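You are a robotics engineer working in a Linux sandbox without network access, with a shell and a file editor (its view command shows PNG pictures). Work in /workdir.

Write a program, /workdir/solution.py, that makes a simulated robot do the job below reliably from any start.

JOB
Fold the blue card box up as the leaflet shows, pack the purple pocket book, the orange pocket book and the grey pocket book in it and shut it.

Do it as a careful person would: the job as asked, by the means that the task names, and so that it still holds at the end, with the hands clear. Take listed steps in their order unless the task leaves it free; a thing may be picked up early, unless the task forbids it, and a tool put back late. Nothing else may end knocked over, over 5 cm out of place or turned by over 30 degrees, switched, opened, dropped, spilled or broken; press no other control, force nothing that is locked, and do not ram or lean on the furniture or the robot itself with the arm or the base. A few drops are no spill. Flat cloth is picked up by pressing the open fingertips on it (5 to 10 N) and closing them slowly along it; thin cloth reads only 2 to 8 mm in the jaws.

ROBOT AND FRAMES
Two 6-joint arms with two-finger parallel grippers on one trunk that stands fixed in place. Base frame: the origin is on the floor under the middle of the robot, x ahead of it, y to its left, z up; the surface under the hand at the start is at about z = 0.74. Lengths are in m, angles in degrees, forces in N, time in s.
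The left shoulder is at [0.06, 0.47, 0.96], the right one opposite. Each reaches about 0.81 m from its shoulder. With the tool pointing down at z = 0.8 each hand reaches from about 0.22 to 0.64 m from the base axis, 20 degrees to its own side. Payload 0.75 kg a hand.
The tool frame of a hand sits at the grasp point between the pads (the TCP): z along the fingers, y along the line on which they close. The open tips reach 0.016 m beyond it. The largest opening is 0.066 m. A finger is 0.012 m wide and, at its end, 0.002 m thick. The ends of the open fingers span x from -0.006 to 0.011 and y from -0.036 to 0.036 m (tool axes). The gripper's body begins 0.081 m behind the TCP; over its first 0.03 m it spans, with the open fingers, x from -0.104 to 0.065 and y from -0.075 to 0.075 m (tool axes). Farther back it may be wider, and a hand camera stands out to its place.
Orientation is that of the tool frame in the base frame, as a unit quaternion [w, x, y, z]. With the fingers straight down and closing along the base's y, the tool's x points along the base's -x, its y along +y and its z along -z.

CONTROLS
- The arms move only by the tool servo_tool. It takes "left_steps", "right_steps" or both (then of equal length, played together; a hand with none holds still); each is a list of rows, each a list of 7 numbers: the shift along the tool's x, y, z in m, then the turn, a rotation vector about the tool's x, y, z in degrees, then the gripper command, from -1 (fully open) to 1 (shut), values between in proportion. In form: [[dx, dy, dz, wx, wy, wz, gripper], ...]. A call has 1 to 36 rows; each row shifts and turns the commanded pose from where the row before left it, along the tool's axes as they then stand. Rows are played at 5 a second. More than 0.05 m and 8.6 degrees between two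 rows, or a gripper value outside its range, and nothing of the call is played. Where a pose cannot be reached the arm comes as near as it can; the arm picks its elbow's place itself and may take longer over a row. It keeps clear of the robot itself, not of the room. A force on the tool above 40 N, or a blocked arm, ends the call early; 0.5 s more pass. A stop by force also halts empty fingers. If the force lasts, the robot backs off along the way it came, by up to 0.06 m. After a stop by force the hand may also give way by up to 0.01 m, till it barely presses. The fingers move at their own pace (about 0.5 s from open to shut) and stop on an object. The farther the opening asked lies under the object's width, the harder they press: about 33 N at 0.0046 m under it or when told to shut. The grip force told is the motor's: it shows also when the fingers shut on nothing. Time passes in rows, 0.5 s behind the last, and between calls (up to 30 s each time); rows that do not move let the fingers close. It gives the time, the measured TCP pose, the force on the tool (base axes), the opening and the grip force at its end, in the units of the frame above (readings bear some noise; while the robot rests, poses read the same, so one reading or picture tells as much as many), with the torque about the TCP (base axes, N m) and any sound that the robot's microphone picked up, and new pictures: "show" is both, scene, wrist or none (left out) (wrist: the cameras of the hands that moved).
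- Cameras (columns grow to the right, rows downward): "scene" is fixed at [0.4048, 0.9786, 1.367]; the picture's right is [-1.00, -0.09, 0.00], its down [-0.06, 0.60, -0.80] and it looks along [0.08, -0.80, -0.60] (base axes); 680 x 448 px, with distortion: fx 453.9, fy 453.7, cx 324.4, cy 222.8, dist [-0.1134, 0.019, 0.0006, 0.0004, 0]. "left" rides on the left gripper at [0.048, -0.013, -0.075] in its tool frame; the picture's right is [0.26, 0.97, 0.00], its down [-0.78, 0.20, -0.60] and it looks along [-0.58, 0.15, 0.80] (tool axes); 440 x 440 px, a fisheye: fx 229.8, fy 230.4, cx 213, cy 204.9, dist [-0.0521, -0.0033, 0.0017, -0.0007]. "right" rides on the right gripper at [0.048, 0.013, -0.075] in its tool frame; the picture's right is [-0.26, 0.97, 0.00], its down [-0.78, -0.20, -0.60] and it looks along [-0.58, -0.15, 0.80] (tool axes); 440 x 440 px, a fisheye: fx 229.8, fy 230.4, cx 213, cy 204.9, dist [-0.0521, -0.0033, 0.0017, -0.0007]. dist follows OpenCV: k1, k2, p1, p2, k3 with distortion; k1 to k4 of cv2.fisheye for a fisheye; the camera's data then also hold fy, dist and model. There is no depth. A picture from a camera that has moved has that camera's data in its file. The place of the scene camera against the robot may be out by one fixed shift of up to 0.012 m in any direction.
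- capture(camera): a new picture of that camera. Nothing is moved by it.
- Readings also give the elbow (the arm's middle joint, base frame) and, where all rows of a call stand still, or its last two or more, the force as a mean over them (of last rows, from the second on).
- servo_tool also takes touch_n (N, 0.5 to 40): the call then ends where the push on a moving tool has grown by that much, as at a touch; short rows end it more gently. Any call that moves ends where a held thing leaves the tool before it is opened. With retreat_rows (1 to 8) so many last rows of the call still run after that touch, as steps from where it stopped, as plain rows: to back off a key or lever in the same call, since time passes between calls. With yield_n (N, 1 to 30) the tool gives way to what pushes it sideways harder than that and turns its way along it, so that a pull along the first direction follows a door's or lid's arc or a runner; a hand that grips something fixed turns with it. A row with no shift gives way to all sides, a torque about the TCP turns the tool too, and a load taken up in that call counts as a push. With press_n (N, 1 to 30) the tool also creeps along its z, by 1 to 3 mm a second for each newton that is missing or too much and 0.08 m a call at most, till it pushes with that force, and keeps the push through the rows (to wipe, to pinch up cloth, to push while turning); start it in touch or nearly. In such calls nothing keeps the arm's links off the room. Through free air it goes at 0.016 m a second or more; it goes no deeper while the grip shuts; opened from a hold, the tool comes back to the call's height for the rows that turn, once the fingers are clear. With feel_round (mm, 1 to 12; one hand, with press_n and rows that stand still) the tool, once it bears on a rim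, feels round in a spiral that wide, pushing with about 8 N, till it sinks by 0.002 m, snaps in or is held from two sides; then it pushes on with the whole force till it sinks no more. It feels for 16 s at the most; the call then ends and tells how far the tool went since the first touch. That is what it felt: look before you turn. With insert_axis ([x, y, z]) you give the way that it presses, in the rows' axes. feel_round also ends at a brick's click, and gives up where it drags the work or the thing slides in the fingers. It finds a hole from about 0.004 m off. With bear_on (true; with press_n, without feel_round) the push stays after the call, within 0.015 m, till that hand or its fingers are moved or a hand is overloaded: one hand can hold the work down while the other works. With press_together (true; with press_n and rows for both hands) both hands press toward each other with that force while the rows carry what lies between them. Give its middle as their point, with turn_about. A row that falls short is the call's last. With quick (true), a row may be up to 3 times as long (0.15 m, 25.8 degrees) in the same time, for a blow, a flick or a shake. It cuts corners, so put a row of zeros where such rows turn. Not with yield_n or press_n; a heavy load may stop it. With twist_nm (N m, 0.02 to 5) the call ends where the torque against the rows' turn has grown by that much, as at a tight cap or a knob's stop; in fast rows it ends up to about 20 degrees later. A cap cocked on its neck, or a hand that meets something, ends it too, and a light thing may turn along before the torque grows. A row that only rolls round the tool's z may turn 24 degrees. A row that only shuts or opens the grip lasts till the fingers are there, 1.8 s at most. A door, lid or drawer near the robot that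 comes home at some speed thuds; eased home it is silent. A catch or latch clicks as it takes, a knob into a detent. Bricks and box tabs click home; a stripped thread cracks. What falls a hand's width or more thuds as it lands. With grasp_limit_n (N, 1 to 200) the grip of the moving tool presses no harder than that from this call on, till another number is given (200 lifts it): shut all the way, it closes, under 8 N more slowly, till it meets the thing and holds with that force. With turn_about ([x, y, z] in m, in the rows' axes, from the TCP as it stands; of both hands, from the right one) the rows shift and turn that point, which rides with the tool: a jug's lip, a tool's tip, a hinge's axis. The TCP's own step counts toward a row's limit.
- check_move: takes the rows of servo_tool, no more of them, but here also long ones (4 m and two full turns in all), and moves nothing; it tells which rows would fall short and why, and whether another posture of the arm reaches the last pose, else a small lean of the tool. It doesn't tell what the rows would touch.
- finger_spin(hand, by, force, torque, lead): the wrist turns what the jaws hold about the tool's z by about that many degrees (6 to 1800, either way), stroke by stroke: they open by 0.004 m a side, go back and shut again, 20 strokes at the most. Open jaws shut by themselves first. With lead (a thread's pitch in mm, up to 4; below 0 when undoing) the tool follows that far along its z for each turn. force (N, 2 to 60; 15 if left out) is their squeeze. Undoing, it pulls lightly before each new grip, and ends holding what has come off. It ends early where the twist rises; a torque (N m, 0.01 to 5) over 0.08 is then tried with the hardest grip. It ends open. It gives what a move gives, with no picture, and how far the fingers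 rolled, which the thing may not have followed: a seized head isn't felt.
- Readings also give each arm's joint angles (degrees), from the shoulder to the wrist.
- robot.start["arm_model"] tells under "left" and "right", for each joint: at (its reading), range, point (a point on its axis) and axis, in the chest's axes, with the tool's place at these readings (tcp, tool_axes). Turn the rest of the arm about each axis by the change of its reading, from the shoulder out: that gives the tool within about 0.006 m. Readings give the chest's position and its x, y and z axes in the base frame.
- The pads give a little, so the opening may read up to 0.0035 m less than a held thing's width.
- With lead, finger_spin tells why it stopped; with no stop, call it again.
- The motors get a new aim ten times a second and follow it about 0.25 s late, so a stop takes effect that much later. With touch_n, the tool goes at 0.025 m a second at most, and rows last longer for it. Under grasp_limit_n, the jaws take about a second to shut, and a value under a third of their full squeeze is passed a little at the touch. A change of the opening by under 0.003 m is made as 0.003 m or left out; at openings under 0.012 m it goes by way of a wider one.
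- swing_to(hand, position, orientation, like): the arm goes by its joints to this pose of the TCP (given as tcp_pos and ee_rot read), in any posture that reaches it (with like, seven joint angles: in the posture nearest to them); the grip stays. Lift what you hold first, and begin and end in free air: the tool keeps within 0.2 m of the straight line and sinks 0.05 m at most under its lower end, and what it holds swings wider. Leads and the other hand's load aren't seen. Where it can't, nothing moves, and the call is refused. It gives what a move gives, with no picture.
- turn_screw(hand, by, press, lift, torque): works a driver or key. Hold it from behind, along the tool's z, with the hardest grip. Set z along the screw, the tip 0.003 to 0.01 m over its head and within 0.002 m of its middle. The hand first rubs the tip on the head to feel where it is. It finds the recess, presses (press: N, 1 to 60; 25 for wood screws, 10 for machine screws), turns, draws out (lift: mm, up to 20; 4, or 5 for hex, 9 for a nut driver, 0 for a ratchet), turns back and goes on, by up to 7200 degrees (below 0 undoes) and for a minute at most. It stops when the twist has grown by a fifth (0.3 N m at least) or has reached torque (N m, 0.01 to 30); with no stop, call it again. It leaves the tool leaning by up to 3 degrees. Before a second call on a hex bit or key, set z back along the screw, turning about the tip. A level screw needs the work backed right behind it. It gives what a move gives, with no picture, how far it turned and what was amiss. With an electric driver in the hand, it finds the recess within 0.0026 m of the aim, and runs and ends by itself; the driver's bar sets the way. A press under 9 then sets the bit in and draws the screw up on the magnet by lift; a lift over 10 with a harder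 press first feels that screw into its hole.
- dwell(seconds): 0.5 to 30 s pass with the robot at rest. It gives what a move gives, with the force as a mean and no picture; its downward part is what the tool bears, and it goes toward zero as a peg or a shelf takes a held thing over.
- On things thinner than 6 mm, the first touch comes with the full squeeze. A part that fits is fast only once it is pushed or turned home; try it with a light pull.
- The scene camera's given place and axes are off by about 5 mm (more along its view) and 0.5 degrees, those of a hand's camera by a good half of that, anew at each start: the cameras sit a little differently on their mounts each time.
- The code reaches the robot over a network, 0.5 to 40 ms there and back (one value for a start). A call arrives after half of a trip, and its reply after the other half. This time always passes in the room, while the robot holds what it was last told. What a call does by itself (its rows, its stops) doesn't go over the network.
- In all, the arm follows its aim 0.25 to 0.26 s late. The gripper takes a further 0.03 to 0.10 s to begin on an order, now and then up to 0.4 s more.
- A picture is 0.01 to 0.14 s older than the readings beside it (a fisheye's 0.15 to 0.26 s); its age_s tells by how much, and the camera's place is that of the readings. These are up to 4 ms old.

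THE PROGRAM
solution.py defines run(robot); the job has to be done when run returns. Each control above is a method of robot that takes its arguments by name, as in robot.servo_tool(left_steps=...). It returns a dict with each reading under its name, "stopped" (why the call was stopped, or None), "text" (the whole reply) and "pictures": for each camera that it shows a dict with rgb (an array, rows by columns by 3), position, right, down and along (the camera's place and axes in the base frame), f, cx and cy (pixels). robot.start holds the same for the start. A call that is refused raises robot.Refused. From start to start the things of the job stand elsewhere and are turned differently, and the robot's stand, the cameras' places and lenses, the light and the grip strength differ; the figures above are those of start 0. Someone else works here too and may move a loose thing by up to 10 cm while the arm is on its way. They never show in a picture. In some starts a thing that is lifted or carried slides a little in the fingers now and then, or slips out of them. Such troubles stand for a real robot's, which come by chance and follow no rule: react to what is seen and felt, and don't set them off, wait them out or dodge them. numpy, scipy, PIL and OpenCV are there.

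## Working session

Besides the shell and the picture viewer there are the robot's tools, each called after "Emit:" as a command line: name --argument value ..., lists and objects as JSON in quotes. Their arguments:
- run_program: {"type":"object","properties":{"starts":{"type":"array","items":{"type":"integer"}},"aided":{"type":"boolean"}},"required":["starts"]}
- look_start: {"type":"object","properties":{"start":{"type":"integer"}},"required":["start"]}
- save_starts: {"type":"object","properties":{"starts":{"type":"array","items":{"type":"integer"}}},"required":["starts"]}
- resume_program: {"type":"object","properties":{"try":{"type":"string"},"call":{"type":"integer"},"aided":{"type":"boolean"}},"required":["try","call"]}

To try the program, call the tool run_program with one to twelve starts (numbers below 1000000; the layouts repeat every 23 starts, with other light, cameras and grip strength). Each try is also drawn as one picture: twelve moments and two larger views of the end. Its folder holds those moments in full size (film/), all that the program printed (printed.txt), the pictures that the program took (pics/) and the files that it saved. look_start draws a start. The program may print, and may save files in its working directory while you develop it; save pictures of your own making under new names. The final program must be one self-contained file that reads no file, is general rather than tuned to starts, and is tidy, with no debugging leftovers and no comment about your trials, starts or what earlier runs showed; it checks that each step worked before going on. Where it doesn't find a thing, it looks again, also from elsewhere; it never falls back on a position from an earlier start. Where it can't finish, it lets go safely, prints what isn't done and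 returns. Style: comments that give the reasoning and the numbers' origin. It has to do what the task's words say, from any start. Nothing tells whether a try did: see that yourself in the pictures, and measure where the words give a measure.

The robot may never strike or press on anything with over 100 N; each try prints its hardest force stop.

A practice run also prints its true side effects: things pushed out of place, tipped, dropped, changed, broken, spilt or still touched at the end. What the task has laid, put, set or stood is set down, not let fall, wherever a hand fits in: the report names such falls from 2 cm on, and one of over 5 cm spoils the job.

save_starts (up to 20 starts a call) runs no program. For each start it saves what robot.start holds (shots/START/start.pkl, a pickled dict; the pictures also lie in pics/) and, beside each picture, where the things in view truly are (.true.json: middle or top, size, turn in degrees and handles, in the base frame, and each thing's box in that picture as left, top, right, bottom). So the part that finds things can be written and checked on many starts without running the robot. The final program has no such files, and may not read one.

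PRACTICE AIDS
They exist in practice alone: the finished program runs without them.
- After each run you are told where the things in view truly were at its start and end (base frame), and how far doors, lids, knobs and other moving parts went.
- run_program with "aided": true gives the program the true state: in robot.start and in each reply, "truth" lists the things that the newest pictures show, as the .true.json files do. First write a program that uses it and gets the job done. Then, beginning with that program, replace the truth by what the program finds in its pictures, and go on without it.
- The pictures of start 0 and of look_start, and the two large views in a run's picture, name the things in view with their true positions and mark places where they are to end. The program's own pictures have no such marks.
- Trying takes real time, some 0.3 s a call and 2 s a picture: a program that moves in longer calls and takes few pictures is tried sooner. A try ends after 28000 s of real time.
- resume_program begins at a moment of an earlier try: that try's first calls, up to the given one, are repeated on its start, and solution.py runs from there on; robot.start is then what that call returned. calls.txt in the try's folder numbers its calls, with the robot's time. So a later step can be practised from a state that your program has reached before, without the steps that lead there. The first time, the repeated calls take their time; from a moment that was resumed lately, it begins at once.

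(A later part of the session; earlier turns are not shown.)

View /workdir/v/a.png

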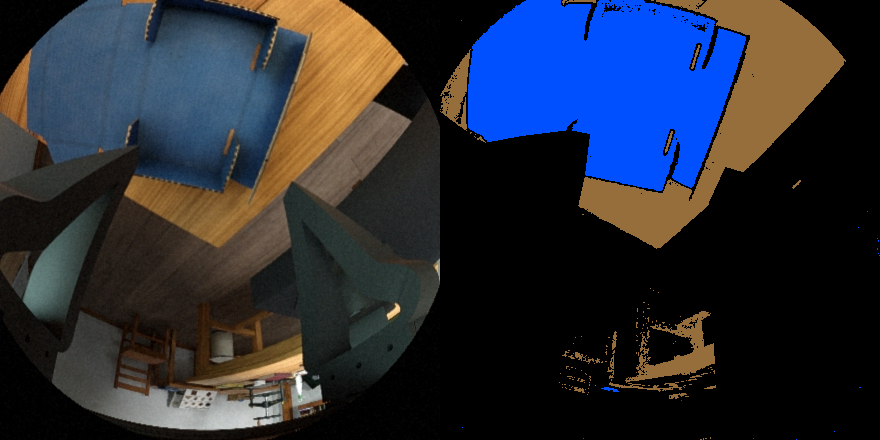

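```bash
cd /workdir && wc -l src/* dev/* && cat src/10_base.py src/20_arm.py
```

```text
   130 src/10_base.py
   323 src/20_arm.py
    63 src/30_cam.py
    77 src/35_box.py
   149 src/40_blank.py
    68 src/45_books.py
   167 src/50_survey.py
   208 src/60_bench.py
   215 src/65_move.py
   284 src/70_fold.py
   122 src/75_pack.py
    30 dev/e1.py
    12 dev/e10.py
    14 dev/e11.py
    37 dev/e12.py
     6 dev/e13.py
    13 dev/e14.py
     7 dev/e15.py
    21 dev/e16.py
    14 dev/e17.py
    19 dev/e18.py
    17 dev/e2.py
    11 dev/e3.py
    13 dev/e4.py
    17 dev/e5.py
     8 dev/e6.py
    12 dev/e7.py
    21 dev/e8.py
    33 dev/e9.py
     6 dev/f1.py
    19 dev/f2.py
    65 dev/harness.py
    21 dev/hooks.py
   200 dev/job0.py
    77 dev/lib0.py
    12 dev/q0.pkl
    12 dev/q13.pkl
    18 dev/q2.pkl
     6 dev/rep.py
  2547 total
import copy
import re
from collections import deque
from contextlib import suppress

import cv2
import numpy as np
from scipy.ndimage import map_coordinates
from scipy.spatial.distance import cdist
from scipy.spatial.transform import Rotation

# Lengths are in mm and angles in degrees throughout; only the robot's calls use metres.
TABLE = 740.0
X, Y, Z = np.eye(3)


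class Failed(Exception):
    """A step that did not work and cannot be repaired."""


class Stopped(Failed):
    """A move that the robot cut short."""


def vec(*values):
    return np.array(values, float)


def unit(v):
    return np.asarray(v, float) / np.linalg.norm(v)


def sin(a):
    return np.sin(np.radians(a))


def cos(a):
    return np.cos(np.radians(a))


def atan2(y, x):
    return np.degrees(np.arctan2(y, x))


def wrap(a):
    return (a + 180.0) % 360.0 - 180.0


def rot_x(a):
    c, s = cos(a), sin(a)
    return np.array([[1, 0, 0], [0, c, -s], [0, s, c]])


def rot_y(a):
    c, s = cos(a), sin(a)
    return np.array([[c, 0, s], [0, 1, 0], [-s, 0, c]])


def rot_z(a):
    c, s = cos(a), sin(a)
    return np.array([[c, -s, 0], [s, c, 0], [0, 0, 1]])


def rot(turn):
    return cv2.Rodrigues(np.radians(np.asarray(turn, float)))[0]


def turn_of(R):
    return np.degrees(Rotation.from_matrix(R).as_rotvec())


def pose(R=np.eye(3), p=(0, 0, 0)):
    T = np.eye(4)
    T[:3, :3], T[:3, 3] = R, p
    return T


def up(height):
    return pose(p=Z * height)


def inverse(T):
    return pose(T[:3, :3].T, -T[:3, :3].T @ T[:3, 3])


def apply(T, points):
    return np.asarray(points, float) @ T[:3, :3].T + T[:3, 3]


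def about(point, R):
    """The turn R about a point."""
    return pose(R, point - R @ point)


def on_table(x, y, yaw):
    return pose(rot_z(yaw), (x, y, TABLE))


def yaw_of(T):
    return atan2(T[1, 0], T[0, 0])


def blend(A, B, u):
    turn = turn_of(A[:3, :3].T @ B[:3, :3])
    return pose(A[:3, :3] @ rot(turn * u), A[:3, 3] + (B[:3, 3] - A[:3, 3]) * u)


def apart(A, B):
    """Distance and angle between two poses."""
    return np.linalg.norm(A[:3, 3] - B[:3, 3]), np.linalg.norm(turn_of(A[:3, :3].T @ B[:3, :3]))


def axes(z, y):
    """Orientation with the given z axis and, as nearly as may be, the given y axis."""
    z = unit(z)
    y = unit(np.asarray(y, float) - z * (z @ y))
    return np.column_stack([np.cross(y, z), y, z])


def gauss_newton(residuals, x, rounds=5, robust=3.0):
    """Least squares on whitened residuals; those beyond `robust` sigma count less and less."""
    x = np.array(x, float)
    for n in range(rounds):
        e = residuals(x)
        J = np.column_stack([(residuals(x + d) - e) / 1e-3 for d in 1e-3 * np.eye(len(x))])
        w = 1 / (1 + (e / robust) ** 2) if n > 1 else np.ones(len(e))
        x -= np.linalg.solve(J.T @ (J * w[:, None]), J.T @ (w * e))
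    return x


# ------------------------------------------------------------------------------------------ arms

# Link lengths and joint ranges as robot.start["arm_model"] gives them. The upper arm is cranked.
UPPER_ARM, CRANK, FOREARM, HAND = 305.85, 11.227, 300.0, 199.7
JOINT_MIN = vec(-175, -104, 2, -175, -105, -175)
JOINT_MAX = vec(175, 70, 178, 175, 126, 175)
STRETCHED = 604.2    # from shoulder to wrist with the elbow bent by 20 degrees
WIDE = 66.0
# The middle of a fingertip's end in the tool frame, and the corner of it that the camera sees,
# which lies 1.8 mm outside the gripping face.
TIP = vec(2.3, 0, 16.5)
TIP_CORNER = vec(7.4, 1.8, 17.0)
# Friction makes each joint rest this far behind its command; at the shoulder it grows with the
# load. Shoulder and elbow also sag under the arm's weight (degrees, and degrees per N m).
PLAY = vec(0.12, 0.05, 0.38, 0.2, 0.26, 0.2)
PLAY_PER_LOAD = vec(0, 0.09, 0, 0, 0, 0)
SAG_PER_LOAD = vec(0, 0.1, 0.1, 0.3, 0.3, 0)
GIVE = vec(0.5, 0.22, 0.25, 0.6, 0.6, 0)

DOWN = axes(-Z, Y)


def tool_at(point, R, local=TIP):
    """The tool pose with orientation R that puts a point of the tool at a given place."""
    return pose(R, np.asarray(point, float) - R @ local)


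def finger(side, opening, margin=0):
    """Points round a finger, in the tool frame. It grows wider and thicker towards the hand."""
    return np.array([(TIP[0] + x * (7 + 22 * u + margin), side * (opening / 2 + y), TIP[2] + margin - 97 * u)
                     for u in np.linspace(0, 1, 5) for x in (-1, 1) for y in (-margin, 3 + 39 * u + margin)])


# The gripper's body with its camera, and the wrist.
BODY = np.array([(x, y, z) for x in (-104, 65) for y in (-30, 30) for z in (-70, -111)]
                + [(x, y, -230) for x in (-40, 40) for y in (-40, 40)])
HAND_POINTS = np.vstack([finger(-1, WIDE), finger(1, WIDE), BODY])
HAND_SOLID = np.vstack([finger(-1, 0), finger(1, 0), np.mgrid[-104:66:13, -24:25:12, -111:-69:13.6].reshape(3, -1).T,
                        np.mgrid[-40:41:20, -40:41:20, -270:-110:20].reshape(3, -1).T])
# The robot's own stand reaches this far forward and this high.
STAND_FRONT, STAND_TOP = 180.0, 845.0


def hands_apart(A, B):
    """The room between two hands."""
    return cdist(apply(A, HAND_SOLID), apply(B, HAND_SOLID)).min()


class Arm:
    """One arm: its kinematics, the errors of its readings, and moves that allow for friction."""

    def __init__(self, link, name):
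        self.link, self.name = link, name
        self.sign = 1 if name == "right" else -1
        self.shoulder = vec(60, -470 * self.sign, 960)
        self.offsets = np.zeros(6)      # true joint angles minus their readings
        self.bias = np.zeros((2, 6))    # lag not yet in the model, moving down and moving up
        self.heading = np.zeros(6)      # the way each joint last moved
        self.push = np.zeros(3)         # the force that the fingertips are to exert, in N
        self.opening = link.reply[name + "_opening"] * 1000
        self.take_stock()
        picture = link.robot.start["pictures"][name]
        self.given_mount = inverse(self.forward(self.reading())) @ Camera(picture).pose
        self.mount = self.given_mount

    def take_stock(self):
        """In free air the readings tell what the robot's command is, on which all rows build."""
        self.aim = self.reading()       # the joint readings that the last row was to bring
        self.command = self.aim - self.lag(self.aim, self.heading)

    def chain(self, q):
        """The tool's pose, the elbow, the wrist and the six joint axes."""
        turret = rot_z(self.sign * q[0])
        elbow = self.shoulder + UPPER_ARM * (turret @ rot_y(q[1] + CRANK))[:, 2]
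        forearm = turret @ rot_y(q[1] + q[2])
        wrist = elbow + FOREARM * forearm[:, 2]
        rolled = forearm @ rot_z(self.sign * q[3])
        R = rolled @ rot_y(q[4]) @ rot_z(self.sign * q[5])
        joint_axes = np.array([self.sign * Z, turret[:, 1], turret[:, 1],
                               self.sign * forearm[:, 2], rolled[:, 1], self.sign * R[:, 2]])
        return pose(R, wrist + HAND * R[:, 2]), elbow, wrist, joint_axes

    def forward(self, q):
        return self.chain(q)[0]

    def joints(self, T, near=None):
        """Joint angles for a tool pose, elbow up; None if it is too far away."""
        w = T[:3, 3] - HAND * T[:3, 2] - self.shoulder
        d = np.linalg.norm(w)
        if not 20 < d < UPPER_ARM + FOREARM - 0.1:
            return None
        yaw, slope = atan2(w[1], w[0]), atan2(np.hypot(w[0], w[1]), w[2])
        upper = slope - np.degrees(np.arccos((UPPER_ARM**2 + d * d - FOREARM**2) / (2 * UPPER_ARM * d)))
        fore = slope + np.degrees(np.arccos((FOREARM**2 + d * d - UPPER_ARM**2) / (2 * FOREARM * d)))
        M = (rot_z(yaw) @ rot_y(fore)).T @ T[:3, :3]
        pitch = np.degrees(np.arccos(np.clip(M[2, 2], -1, 1)))
        roll, spin = self.sign * atan2(M[1, 2], M[0, 2]), self.sign * atan2(M[2, 1], -M[2, 0])
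        first = [self.sign * yaw, upper - CRANK, fore - upper + CRANK]
        options = [vec(*first, roll, pitch, spin), vec(*first, roll + 180, -pitch, spin + 180)]
        if near is None:
            return options[0]
        return min((near + wrap(q - near) for q in options), key=lambda q: np.abs(q - near).sum())

    def ease(self, poses):
        """The room, in degrees or mm, that is left at the tightest pose of a path; below 0 it fails."""
        room, q = np.inf, None
        for T in poses:
            q = self.joints(T, q)
            if q is None:
                return -100.0
            hand = apply(T, HAND_POINTS)
            stand = np.maximum(hand[:, 0] - STAND_FRONT, hand[:, 2] - STAND_TOP).min()
            # The elbow and the wrist also keep away from their stretched, singular postures.
            room = min(room, stand, *(q - JOINT_MIN), *(JOINT_MAX - q), q[2] - 20, q[4] - 12)
            if room < 0:
                break
        return room

    def reading(self):
        """The joint readings, sharpened with the TCP position, which is told more finely."""
        reply = self.link.reply
        q = np.delete(np.array(reply[self.name + "_joint angles"], float), 2)
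        T, elbow, wrist, joint_axes = self.chain(q)
        pivots = np.array([self.shoulder, self.shoulder, elbow, wrist, wrist, wrist])
        J = np.radians(np.cross(joint_axes, T[:3, 3] - pivots)).T
        miss = np.array(reply[self.name + "_tcp_pos"]) * 1000 - T[:3, 3]
        return q + np.linalg.solve(J.T @ J + 4 * np.eye(6), J.T @ miss)

    def pose(self):
        """Where the tool truly is."""
        return self.forward(self.reading() + self.offsets)

    def gap(self):
        return self.link.reply[self.name + "_opening"] * 1000

    def lag(self, q, heading):
        """Reading minus command for joints that came to rest moving the given way."""
        T, elbow, wrist, joint_axes = self.chain(q)
        pivots = np.array([self.shoulder, self.shoulder, elbow, wrist, wrist, wrist])
        contact = (joint_axes * np.cross(apply(T, TIP) - pivots, -self.push / 1000)).sum(1)
        load = np.zeros(6)
        # Upper arm, forearm and hand: rough masses in kg, their centres, the joints that bear them.
        for mass, centre, n in ((0.8, 0.3 * self.shoulder + 0.7 * elbow, 2),
                                (0.75, 0.45 * elbow + 0.55 * wrist, 3),
                                (0.9, wrist + T[:3, :3] @ vec(-20, 0, 80), 6)):
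            load[:n] += (joint_axes * np.cross(centre - pivots, -0.00981 * mass * Z)).sum(1)[:n]
        bias = self.bias[0] * (1 - heading) / 2 + self.bias[1] * (1 + heading) / 2
        return SAG_PER_LOAD * load + GIVE * contact - heading * (PLAY + PLAY_PER_LOAD * np.abs(load + contact)) + bias

    def commands(self, stops, speed, turn_speed):
        """Joint and grip commands that take the true tool through (pose, opening) stops.

        Speeds are per row."""
        here, steps = self.forward(self.aim + self.offsets), []
        for goal, opening in stops:
            self.opening = self.opening if opening is None else opening
            distance, angle = apart(here, goal)
            count = int(max(1, np.ceil(distance / speed - 0.01), np.ceil(angle / turn_speed - 0.01)))
            for n in range(1, count + 1):
                q = self.joints(blend(here, goal, n / count), self.aim + self.offsets)
                if q is None:
                    raise Failed("a pose is out of the %s arm's reach" % self.name)
                change = q - self.offsets - self.aim
                # A joint that has next to nothing to do stays put, held by its friction.
                moves = np.abs(change) > 0.05
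                self.heading = np.where(moves, np.sign(change), self.heading)
                self.aim = self.aim + change * moves
                steps.append((self.aim - self.lag(self.aim, self.heading), self.grip()))
            here = goal
        return steps

    def grip(self):
        return float(np.clip(1 - 2 * self.opening / WIDE, -1, 1))

    def rows_to(self, command, grip):
        step = inverse(self.forward(self.command)) @ self.forward(command)
        self.command = command
        shift, turn = step[:3, 3] / 1000, turn_of(step[:3, :3])
        parts = int(max(1, np.ceil(np.linalg.norm(shift) / 0.049), np.ceil(np.linalg.norm(turn) / 8.5)))
        return [[float(v) for v in (*np.round([*rot(turn * n / parts).T @ shift, *turn], 7) / parts, grip)]
                for n in range(parts)]

    def follow(self, stops, speed=30.0, turn_speed=6.0, rest=0, push=(0, 0, 0), **options):
        """Play a path through (pose, opening) stops while the fingertips push with a force."""
        self.push = np.asarray(push, float)
        steps = self.commands(stops, speed, turn_speed)
        steps += steps[-1:] * rest
        while steps:
            rows, done = [], []
            for count, step in enumerate(steps):
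                if len(rows) > 33:
                    break
                rows += self.rows_to(*step)
                done += [count + 1] * (len(rows) - len(done))
            reply = self.link.call("servo_tool", **{self.name + "_steps": rows}, **options)
            stopped = reply["stopped"]
            if not stopped and "out of reach" in reply["text"]:
                self.take_stock()
                raise Stopped("the %s arm fell short of a pose" % self.name)
            if stopped:
                # The robot then takes the measured pose as its command. Card that slides off a
                # finger also ends a call, which does no harm: the path goes on from that row.
                self.command = self.reading()
                if "left the tool" not in stopped:
                    self.aim = self.command
                    raise Stopped("the %s arm was %s" % (self.name, stopped))
                row = re.search(r"row (\d+)", stopped)
                done = done[:int(row.group(1))] if row else done
            steps = steps[done[-1]:]

    def learn_lag(self):
        """After a move through free air, what is left of the error belongs to the lag."""
        q = self.reading()
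        left = np.clip(q - self.command - self.lag(q, self.heading), -0.5, 0.5)
        for j, way in enumerate(self.heading):
            if way:
                self.bias[int(way > 0), j] += 0.6 * left[j]
                self.bias[int(way < 0), j] += 0.15 * left[j]
        self.aim = q

    def move(self, goal, opening=None, within=None, **options):
        """Go straight to a pose; with `within`, correct until the fingertips are that near."""
        # The last stretch is slow, or the joints overshoot and stick anywhere within their play.
        here = self.forward(self.aim + self.offsets)
        distance, angle = apart(here, goal)
        share = 1 / max(distance / 3, angle / 0.7, 1)
        ease = [(blend(here, goal, 1 - n * share), opening) for n in (4, 1) if n * share < 1]
        self.follow(ease + [(goal, opening)], **options)
        self.learn_lag()
        for _ in range(4 if within else 0):
            if np.linalg.norm(apply(self.pose(), TIP) - apply(goal, TIP)) < within:
                break
            self.follow([(goal, None)])
            self.learn_lag()

    def here(self):
        """The pose that the last move was to bring."""
        return self.forward(self.aim + self.offsets)

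    def raised(self, T, height):
        """A pose lifted until its fingertips are this far over the table, and drawn in if too far out."""
        T = up(max(0, TABLE + height - apply(T, TIP)[2])) @ T
        wrist = T[:3, 3] - HAND * T[:3, 2] - self.shoulder
        excess = np.hypot(*wrist[:2]) - np.sqrt(STRETCHED ** 2 - wrist[2] ** 2)
        return pose(p=-max(0, excess) * unit(wrist * (1, 1, 0))) @ T

    def rise(self, height, opening=None):
        if opening or apply(self.here(), TIP)[2] < TABLE + height - 1:
            self.follow([(self.raised(self.here(), min(h, height)), opening) for h in np.arange(60, height + 60, 60)])

    def travel(self, goal, opening=None, straight=False):
        """Swing to a pose joint by joint, the fingertips never below the lower end of the way.

        With `straight` they keep to the straight line, and go more gently."""
        here = self.here()
        start, end = self.aim + self.offsets, self.joints(goal)
        if end is None:
            raise Failed("a pose is out of the %s arm's reach" % self.name)
        floor = min(apply(here, TIP)[2], apply(goal, TIP)[2]) - TABLE
        stops = [here]
        for u in np.linspace(0, 1, 141):
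            T = self.forward(start + (end - start) * u)
            if straight:
                T = tool_at((1 - u) * apply(here, TIP) + u * apply(goal, TIP), T[:3, :3])
            T = self.raised(T, floor)
            distance, angle = apart(stops[-1], T)
            if distance > (18 if straight else 35) or angle > 5.5:
                stops.append(T)
        self.follow([(T, opening) for T in stops[1:] + [goal]], speed=48, turn_speed=8.4)

    def view_pose(self, target, distance, across):
        """The most upright pose that puts a point in the picture's clear part, beyond the fingers.

        The jaws lie along `across`; None if there is no such pose."""
        tangent = unit(np.cross(target - self.shoulder, Z))
        for lean in range(0, 51, 10):
            options = [tool_at(target, rot(tangent * lean) @ axes(-Z, way * np.asarray(across)), vec(8, 0, distance))
                       for way in (1, -1)]
            options = [T for T in options if self.ease([T]) > 5]
            if options:
                return min(options, key=lambda T: np.abs(self.joints(T) - self.aim).max())
        return None

    def go(self, goal, height, opening=None):
        """Rise to a height over the table, unless the goal is near, and swing to above the goal."""
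        here = self.here()
        if apart(here, goal)[1] > 12 or np.linalg.norm((apply(here, TIP) - apply(goal, TIP))[:2]) > 12:
            self.rise(height)
            self.travel(self.raised(goal, height), opening)

    def park(self):
        """High in front of its own shoulder the arm is out of the other's way."""
        self.go(tool_at((280, self.shoulder[1], TABLE + 280), DOWN), 200)

    def look(self):
        """A picture from the hand's camera, placed where the calibration puts it."""
        # The picture is up to 0.26 s old, so the arm first comes fully to rest.
        reply = self.link.call("servo_tool", show="wrist", **{self.name + "_steps": [[0.0] * 6 + [self.grip()]]})
        camera = Camera(reply["pictures"][self.name])
        camera.joints = self.reading()
        camera.opening = reply[self.name + "_opening"] * 1000
        camera.pose = self.pose() @ self.mount
        # In strong light the fingers look brown, so they are blacked out.
        camera.rgb = camera.raw.copy()
        for side in (-1, 1):
            pixels = camera.project(finger(side, camera.opening, 3), self.mount)
            cv2.fillConvexPoly(camera.rgb, cv2.convexHull(pixels.astype(np.int32)), (0, 0, 0))
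        return camera


class Link:
    """The robot's calls, keeping the latest readings and counting the clicks that are heard."""

    def __init__(self, robot):
        self.robot, self.reply, self.clicks = robot, robot.start, 0

    def call(self, control, **arguments):
        reply = getattr(self.robot, control)(**arguments)
        self.reply = {**self.reply, **reply}
        self.clicks += sum(sounds.count("click") for sounds in re.findall("heard:.*", reply["text"]))
        return reply
```

```bash
cd /workdir && cat src/30_cam.py src/35_box.py src/50_survey.py
```

```text
# --------------------------------------------------------------------------------------- cameras

class Camera:
    """A picture together with the camera that took it."""

    def __init__(self, picture):
        self.rgb = self.raw = np.asarray(picture["rgb"], np.float32)
        u, _, v = np.linalg.svd(np.column_stack([picture[k] for k in ("right", "down", "along")]))
        self.pose = pose(u @ v, np.array(picture["position"]) * 1000)
        self.focal = vec(picture["f"], picture.get("fy", picture["f"]))
        self.centre = vec(picture["cx"], picture["cy"])
        self.dist = np.r_[picture.get("dist", []), np.zeros(5)]
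        self.fisheye = picture.get("model") == "fisheye"
        wood = self.rgb[(blueness(self.rgb) < -0.18) & (self.rgb.sum(-1) > 200)]
        self.wood = np.median(wood, 0) if len(wood) > 200 else vec(220, 155, 80)

    def placed(self, T):
        other = copy.copy(self)
        other.pose = T
        return other

    def project(self, points, T=None):
        T = self.pose if T is None else T
        x, y, z = np.moveaxis((np.asarray(points, float) - T[:3, 3]) @ T[:3, :3], -1, 0)
        k = self.dist
        if self.fisheye:
            r = np.hypot(x, y) + 1e-9
            t = np.minimum(np.arctan2(r, z), 1.5)
            t2 = t * t
            s = t * (1 + t2 * (k[0] + t2 * (k[1] + t2 * (k[2] + t2 * k[3])))) / r
            u, v = x * s, y * s
        else:
            x, y = x / np.maximum(z, 1.0), y / np.maximum(z, 1.0)
            r2 = np.minimum(x * x + y * y, 2.0)
            s = 1 + r2 * (k[0] + r2 * (k[1] + r2 * k[4]))
            u = x * s + 2 * k[2] * x * y + k[3] * (r2 + 2 * x * x)
            v = y * s + k[2] * (r2 + 2 * y * y) + 2 * k[3] * x * y
        return np.stack([u, v], -1) * self.focal + self.centre

    def sample(self, image, pixels):
        return map_coordinates(image, [pixels[..., 1], pixels[..., 0]], order=1)

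    def tint(self, rgb):
        """Redness, blueness and brightness relative to the table's colour.

        Redness is the lack of green against any mix of wood and white, so glare leaves it alone."""
        r, g, b = np.moveaxis(rgb, -1, 0)
        total = r + g + b + 20
        redness = 8 * (b + (r - b) * (self.wood[1] - self.wood[2]) / (self.wood[0] - self.wood[2]) - g) / total
        return np.stack([redness, 2 * (blueness(rgb) - blueness(self.wood)), np.log(total / (self.wood.sum() + 20))], -1)

    def plan_view(self, frame, low, high, step):
        """The picture laid on the xy plane of a frame; rows run along y, columns along x."""
        gx, gy = np.meshgrid(np.arange(low[0], high[0], step), np.arange(low[1], high[1], step))
        pixels = self.project(apply(frame, np.stack([gx, gy, 0 * gx], -1))).astype(np.float32)
        return cv2.remap(self.rgb, pixels[..., 0], pixels[..., 1], cv2.INTER_LINEAR)


def blueness(rgb):
    """About +0.3 on the card, -0.35 on the wood and 0 on grey and black, in any light."""
    return (rgb[..., 2] - rgb[..., 0]) / (rgb.sum(-1) + 20)


# ------------------------------------------------------------------------------- the box's model

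def mirrored(half):
    return half + [(-x, y) for x, y in half[::-1]]


# Each panel of the flat blank: the panel it hangs on, the way out from its crease, the crease's
# distance from the box's middle, and its outline. All were measured in hand camera pictures.
PANELS = {
    "base": (None, None, 0, mirrored([(106.5, -64), (106.5, 64)])),
    "front wall": ("base", -Y, 64, mirrored([(106.2, -112.1), (106.2, -64)])),
    "wall top": ("front wall", -Y, 112.1, mirrored([(104.2, -118.9), (106.2, -112.1)])),
    "inner wall": ("wall top", -Y, 118.9, mirrored([(101, -165.3), (104.2, -118.9)])),
    "back wall": ("base", Y, 64, mirrored([(106.2, 64), (106.2, 112.1)])),
    "lid": ("back wall", Y, 112.1, mirrored([(102.2, 112.1), (102.2, 230)])),
    "lid flap": ("lid", Y, 230, mirrored([(96.3, 230), (86.3, 269.1)])),
}
for hand, sign in (("left", -1), ("right", 1)):
    for part, parent, outward, crease, outline in (
            ("side", "base", sign * X, 106.5, [(106.5, -60.8), (154.8, -60.8), (154.8, 60.8), (106.5, 60.8)]),
            ("front ear", hand + " side", -Y, 60.8,
             [(109.8, -120.7), (143.5, -120.7), (153, -100), (153, -60.8), (109.8, -60.8)]),
            ("back ear", hand + " side", Y, 60.8, [(110, 60.8), (152.8, 60.8), (152.8, 95.3), (143.2, 116), (110, 116)]),
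            ("lid wing", "lid", sign * X, 102, [(102, 117.5), (115, 122.4), (126.7, 134.7), (137.2, 151.8),
                                                (142, 164.5), (142, 207.8), (102, 222.8)])):
        PANELS[hand + " " + part] = (parent, outward, crease, [(sign * x, y) for x, y in outline[::sign]])
WALL_MIDDLE = -60.7    # y of the middle of the double front wall, once it is rolled


def depth(name):
    """From a panel's crease to its far edge."""
    _, outward, crease, outline = PANELS[name]
    return (np.array(outline) @ outward[:2]).max() - crease


class Box:
    """Where the box lies and how far each crease is folded. All methods work in the box frame."""

    def __init__(self, place, angles=None):
        self.place = place
        self.angles = {**dict.fromkeys(PANELS, 0.0), **(angles or {})}

    def folded(self, angles):
        """A copy with some creases at other angles."""
        return Box(self.place, {**self.angles, **angles})

    def frame(self, name):
        """Takes a panel's points from the flat blank to where they now are."""
        parent, outward, crease, _ = PANELS[name]
        if parent is None:
            return np.eye(4)
        fold = rot(vec(outward[1], -outward[0], 0) * self.angles[name])
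        return self.frame(parent) @ about(outward * crease + Z * CARD / 2, fold)

    def crease(self, name):
        """A frame on a crease: x out along the unfolded panel, z out of the card's inner face.

        On a wing it lies opposite the straight part of the wing's edge."""
        parent, outward, crease, _ = PANELS[name]
        R = np.column_stack([outward, np.cross(Z, outward), Z])
        return self.frame(parent) @ pose(R, outward * crease + Z * CARD / 2 + Y * 186 * name.endswith("wing"))

    def edge(self, name):
        """A point on a panel's far edge."""
        _, outward, crease, _ = PANELS[name]
        return apply(self.frame(name), outward * (crease + depth(name)) + Z * CARD / 2)

    def corners(self):
        """For each panel, the corners of both its faces."""
        return [apply(self.frame(name), [(x, y, z) for z in (0, CARD) for x, y in panel[3]])
                for name, panel in PANELS.items()]

    def rim(self):
        """Points along all the panels' edges."""
        return np.vstack([apply(self.frame(name), RIMS[name][0, ::4]) for name in PANELS] + self.corners())


# ----------------------------------------------------------------------- the box as it is folded

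# Points along the rim of each panel's inner face, and points 1 mm farther along the rim.
RIMS = {name: np.array([points, points + np.cross(Z, normals)])
        for name, panel in PANELS.items() for points, normals in [edge_samples(np.array(panel[3]), 4.0)]}


def faces(box, eye, move):
    """For each panel, what takes its inner face to the face turned to the eye; cut edges are not blue."""
    frames = {name: move @ box.frame(name) for name in PANELS}
    return {name: T if apply(inverse(T), eye)[2] > 0 else T @ up(-CARD) for name, T in frames.items()}


def cast(points, eye):
    """Where points appear on the table's plane, z = 0, when seen from `eye`."""
    return eye + (points - eye) * (eye[2] / np.maximum(eye[2] - points[..., 2:], 0.2 * eye[2]))


def silhouette(box, eye, low, size, step, move=np.eye(4)):
    """The box's outline on the table's plane as a mask."""
    mask = np.zeros((size, size), np.uint8)
    for name, T in faces(box, eye, move).items():
        cells = (cast(apply(T, [(x, y, CARD) for x, y in PANELS[name][3]]), eye)[:, :2] - low) / step
        cv2.fillConvexPoly(mask, cv2.convexHull(np.round(cells * 16).astype(np.int32)), 1, shift=4)
    return mask


def match_box(camera, box, loose, reach, turn):
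    """The place, and the angles of the `loose` creases, whose outline best covers the blue.

    Also returns the share of the blue that this explains."""
    step, half = 2.5, 340.0
    low, size, margin = vec(-half, 50 - half), int(2 * half / step), int(reach / step)

    def evidence(margin):
        view = camera.plan_view(box.place, low - margin * step, low + (size + margin - 0.5) * step, step)
        masks = colour_masks(camera.tint(view))
        return masks["card"].astype(np.float32) - masks["wood"], apply(inverse(box.place), camera.pose[:3, 3])

    for _ in range(2 if loose else 1):
        (blue, eye), best = evidence(margin), (-np.inf, None)
        for yaw in np.arange(-turn, turn + 1, 2):
            turned = about(50 * Y, rot_z(yaw))
            mask = silhouette(box, eye, low, size, step, turned)
            score = cv2.matchTemplate(blue, mask.astype(np.float32), cv2.TM_CCORR)
            row, column = np.unravel_index(np.argmax(score), score.shape)
            if score[row, column] > best[0]:
                best = (score[row, column], pose(p=vec(column - margin, row - margin, 0) * step) @ turned)
        box = Box(box.place @ best[1], box.angles)
        (blue, eye), margin, turn = evidence(0), 6, 2
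        for name, angles in loose.items():
            # Of angles that look alike, the one nearest to what is expected wins.
            cost = cv2.contourArea(hull(PANELS[name][3])) / 2500
            box = max((box.folded({name: a}) for a in angles), key=lambda other: (
                (blue * silhouette(other, eye, low, size, step)).sum() - cost * abs(other.angles[name] - box.angles[name])))
    mask = silhouette(box, eye, low, size, step)
    near = cv2.dilate(mask, np.ones((21, 21))) > 0
    wrong = ((blue < 0) & (mask > 0)).sum() + ((blue > 0) & near & (mask == 0)).sum()
    return box, 1 - (wrong + 50) / (((blue > 0) & near).sum() + 50)


def fit_box(camera, box, loose):
    """Refine the place and the folded creases on the box's outline against the table."""
    names = [name for name in PANELS if box.angles[name] or name in loose]
    doubt = vec(5, 5, 2, *(8 if name in loose else 2 for name in names))
    camera = camera.placed(inverse(box.place) @ camera.pose)
    eye, low = camera.pose[:3, 3], vec(-400, -350)

    def model(x):
        return box.folded({name: box.angles[name] + a for name, a in zip(names, x[3:])}), pose(rot_z(x[2]), (*x[:2], 0))

    def rims(x):
        other, move = model(x)
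        return cast(np.concatenate([apply(T, RIMS[name]) for name, T in faces(other, eye, move).items()], 1), eye)

    x = np.zeros(len(doubt))
    for radius in (7, 5, 3, 2.5):
        (other, move), (points, ahead) = model(x), rims(x)
        normals = np.cross(ahead - points, Z)
        normals /= np.linalg.norm(normals, axis=1)[:, None] + 1e-9
        mask = silhouette(other, eye, low, 1600, 0.5, move)
        out, back = (camera.sample(mask, ((points + d * normals)[:, :2] - low) / 0.5).astype(int) for d in (0.8, -0.8))
        outer = out != back
        pixels, normal, offset, found = card_edge(camera, points[outer], (normals * (back - out)[:, None])[outer], radius)
        J = np.column_stack([((camera.project(rims(x + d)[0][outer]) - pixels) * normal).sum(1) / 0.05
                             for d in 0.05 * np.eye(len(x))])
        change = np.zeros(len(x))
        for n in range(8):
            # Neighbouring points err alike, so each counts as a measurement to no better than 1 px.
            weight = found / (1 + ((offset - J @ change) / max(0.6, radius / (1 + n))) ** 2)
            change = np.linalg.solve(J.T @ (J * weight[:, None]) + np.diag(doubt ** -2.0),
                                     J.T @ (weight * offset) - x / doubt ** 2)
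        x += change
    other, move = model(x)
    angles = {**box.angles, **{name: other.angles[name] for name in loose}}
    return Box(box.place @ move, angles), int((found & (np.abs(offset - J @ change) < 1)).sum())


def find_cut_edge(camera, box, name, angles):
    """The angle of a panel that stands over other card, where only its upper cut edge shows: a thin
    brown line on the blue. None if there is no such line."""
    lines = cv2.morphologyEx(cv2.GaussianBlur(camera.rgb[..., 0] / camera.wood[0], (0, 0), 1.2), cv2.MORPH_TOPHAT, np.ones((9, 9)))

    def strength(angle):
        points = apply(box.folded({name: angle}).frame(name), RIMS[name][0] - Z * CARD / 2)
        points = points[points[:, 2] > 0.8 * points[:, 2].max()]
        return np.sqrt(camera.sample(lines, camera.project(apply(box.place, points)))).mean()

    best = max(angles, key=strength)
    return best if strength(best) > 0.19 else None


# ------------------------------------------------------------------------------------- the table

def hull(points):
    return cv2.convexHull(np.asarray(points, np.float32)[:, :2].copy())


def inside(polygon, points):
    """How far the outermost of some points lies inside a polygon."""
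    return min(cv2.pointPolygonTest(polygon, (float(p[0]), float(p[1])), True) for p in points)


class Table:
    """A map of where the table is bare."""
    STEP, LOW, HIGH = 3.0, vec(100, -700), vec(900, 900)

    def __init__(self, cameras, blank, books):
        bare = seen = 0
        cells = np.stack(np.meshgrid(*(np.arange(a, b, self.STEP) for a, b in zip(self.LOW, self.HIGH))), -1)
        for camera in cameras:
            tint = camera.tint(camera.plan_view(on_table(0, 0, 0), self.LOW, self.HIGH, self.STEP))
            masks, eye = colour_masks(tint), camera.pose[:3, 3]
            steep = np.linalg.norm(cells - eye[:2], axis=-1) < 1.3 * (eye[2] - TABLE)
            # Wooden things differ from the table only in being lighter or darker than it.
            shade = np.clip(tint[..., 2] * 80 + 128, 0, 255).astype(np.uint8)
            odd = ~masks["wood"] | (cv2.absdiff(shade, cv2.medianBlur(shade, 21)) > 16)
            # Seams and knots in the wood are too thin to fill much of a 15 mm square.
            odd = cv2.blur(odd.astype(np.float32), (5, 5)) > 0.35
            valid = steep & (cv2.dilate(masks["none"].astype(np.uint8), np.ones((5, 5))) == 0)
            bare, seen = bare + (valid & ~odd), seen + valid
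        free = (bare > 0.5 * seen).astype(np.uint8)
        outline = apply(blank, np.c_[OUTLINE, np.zeros(len(OUTLINE))])
        for corners in [outline] + [apply(book, BOOK_CORNERS) for book in books]:
            self.paint(free, corners, 1, 21)
        self.free = free
        # Only where the blank and the books lay, and between them, is the table sure to bear a press.
        # The box may also hang over the table's edges between there and the robot's left arm.
        self.firm = hull(np.vstack([outline] + [apply(book, BOOK_CORNERS) for book in books]))
        self.air = np.zeros_like(free)
        self.paint(self.air, np.vstack([outline + (x, y, 0) for x in (0, -300) for y in (0, 300)]), 1, 21)
        self.paint(self.air, cells[cv2.erode(free, np.ones((21, 21))) > 0], 0, 0)

    def paint(self, image, points, value, margin):
        polygon = ((hull(points) - self.LOW) / self.STEP).astype(np.int32)
        cv2.fillConvexPoly(image, polygon, value)
        cv2.polylines(image, [polygon], True, value, int(2 * margin / self.STEP) + 1)

    def room(self, things, overhang):
        """A function that tells how far the nearest of some points is from anything in the way."""
        free = self.free | self.air if overhang else self.free.copy()
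        for corners in things:
            self.paint(free, corners, 0, 0)
        distance = cv2.distanceTransform(free, cv2.DIST_L2, 5) * self.STEP
        return lambda points: map_coordinates(distance, ((points[:, :2] - self.LOW) / self.STEP).T[::-1], order=0).min()
```

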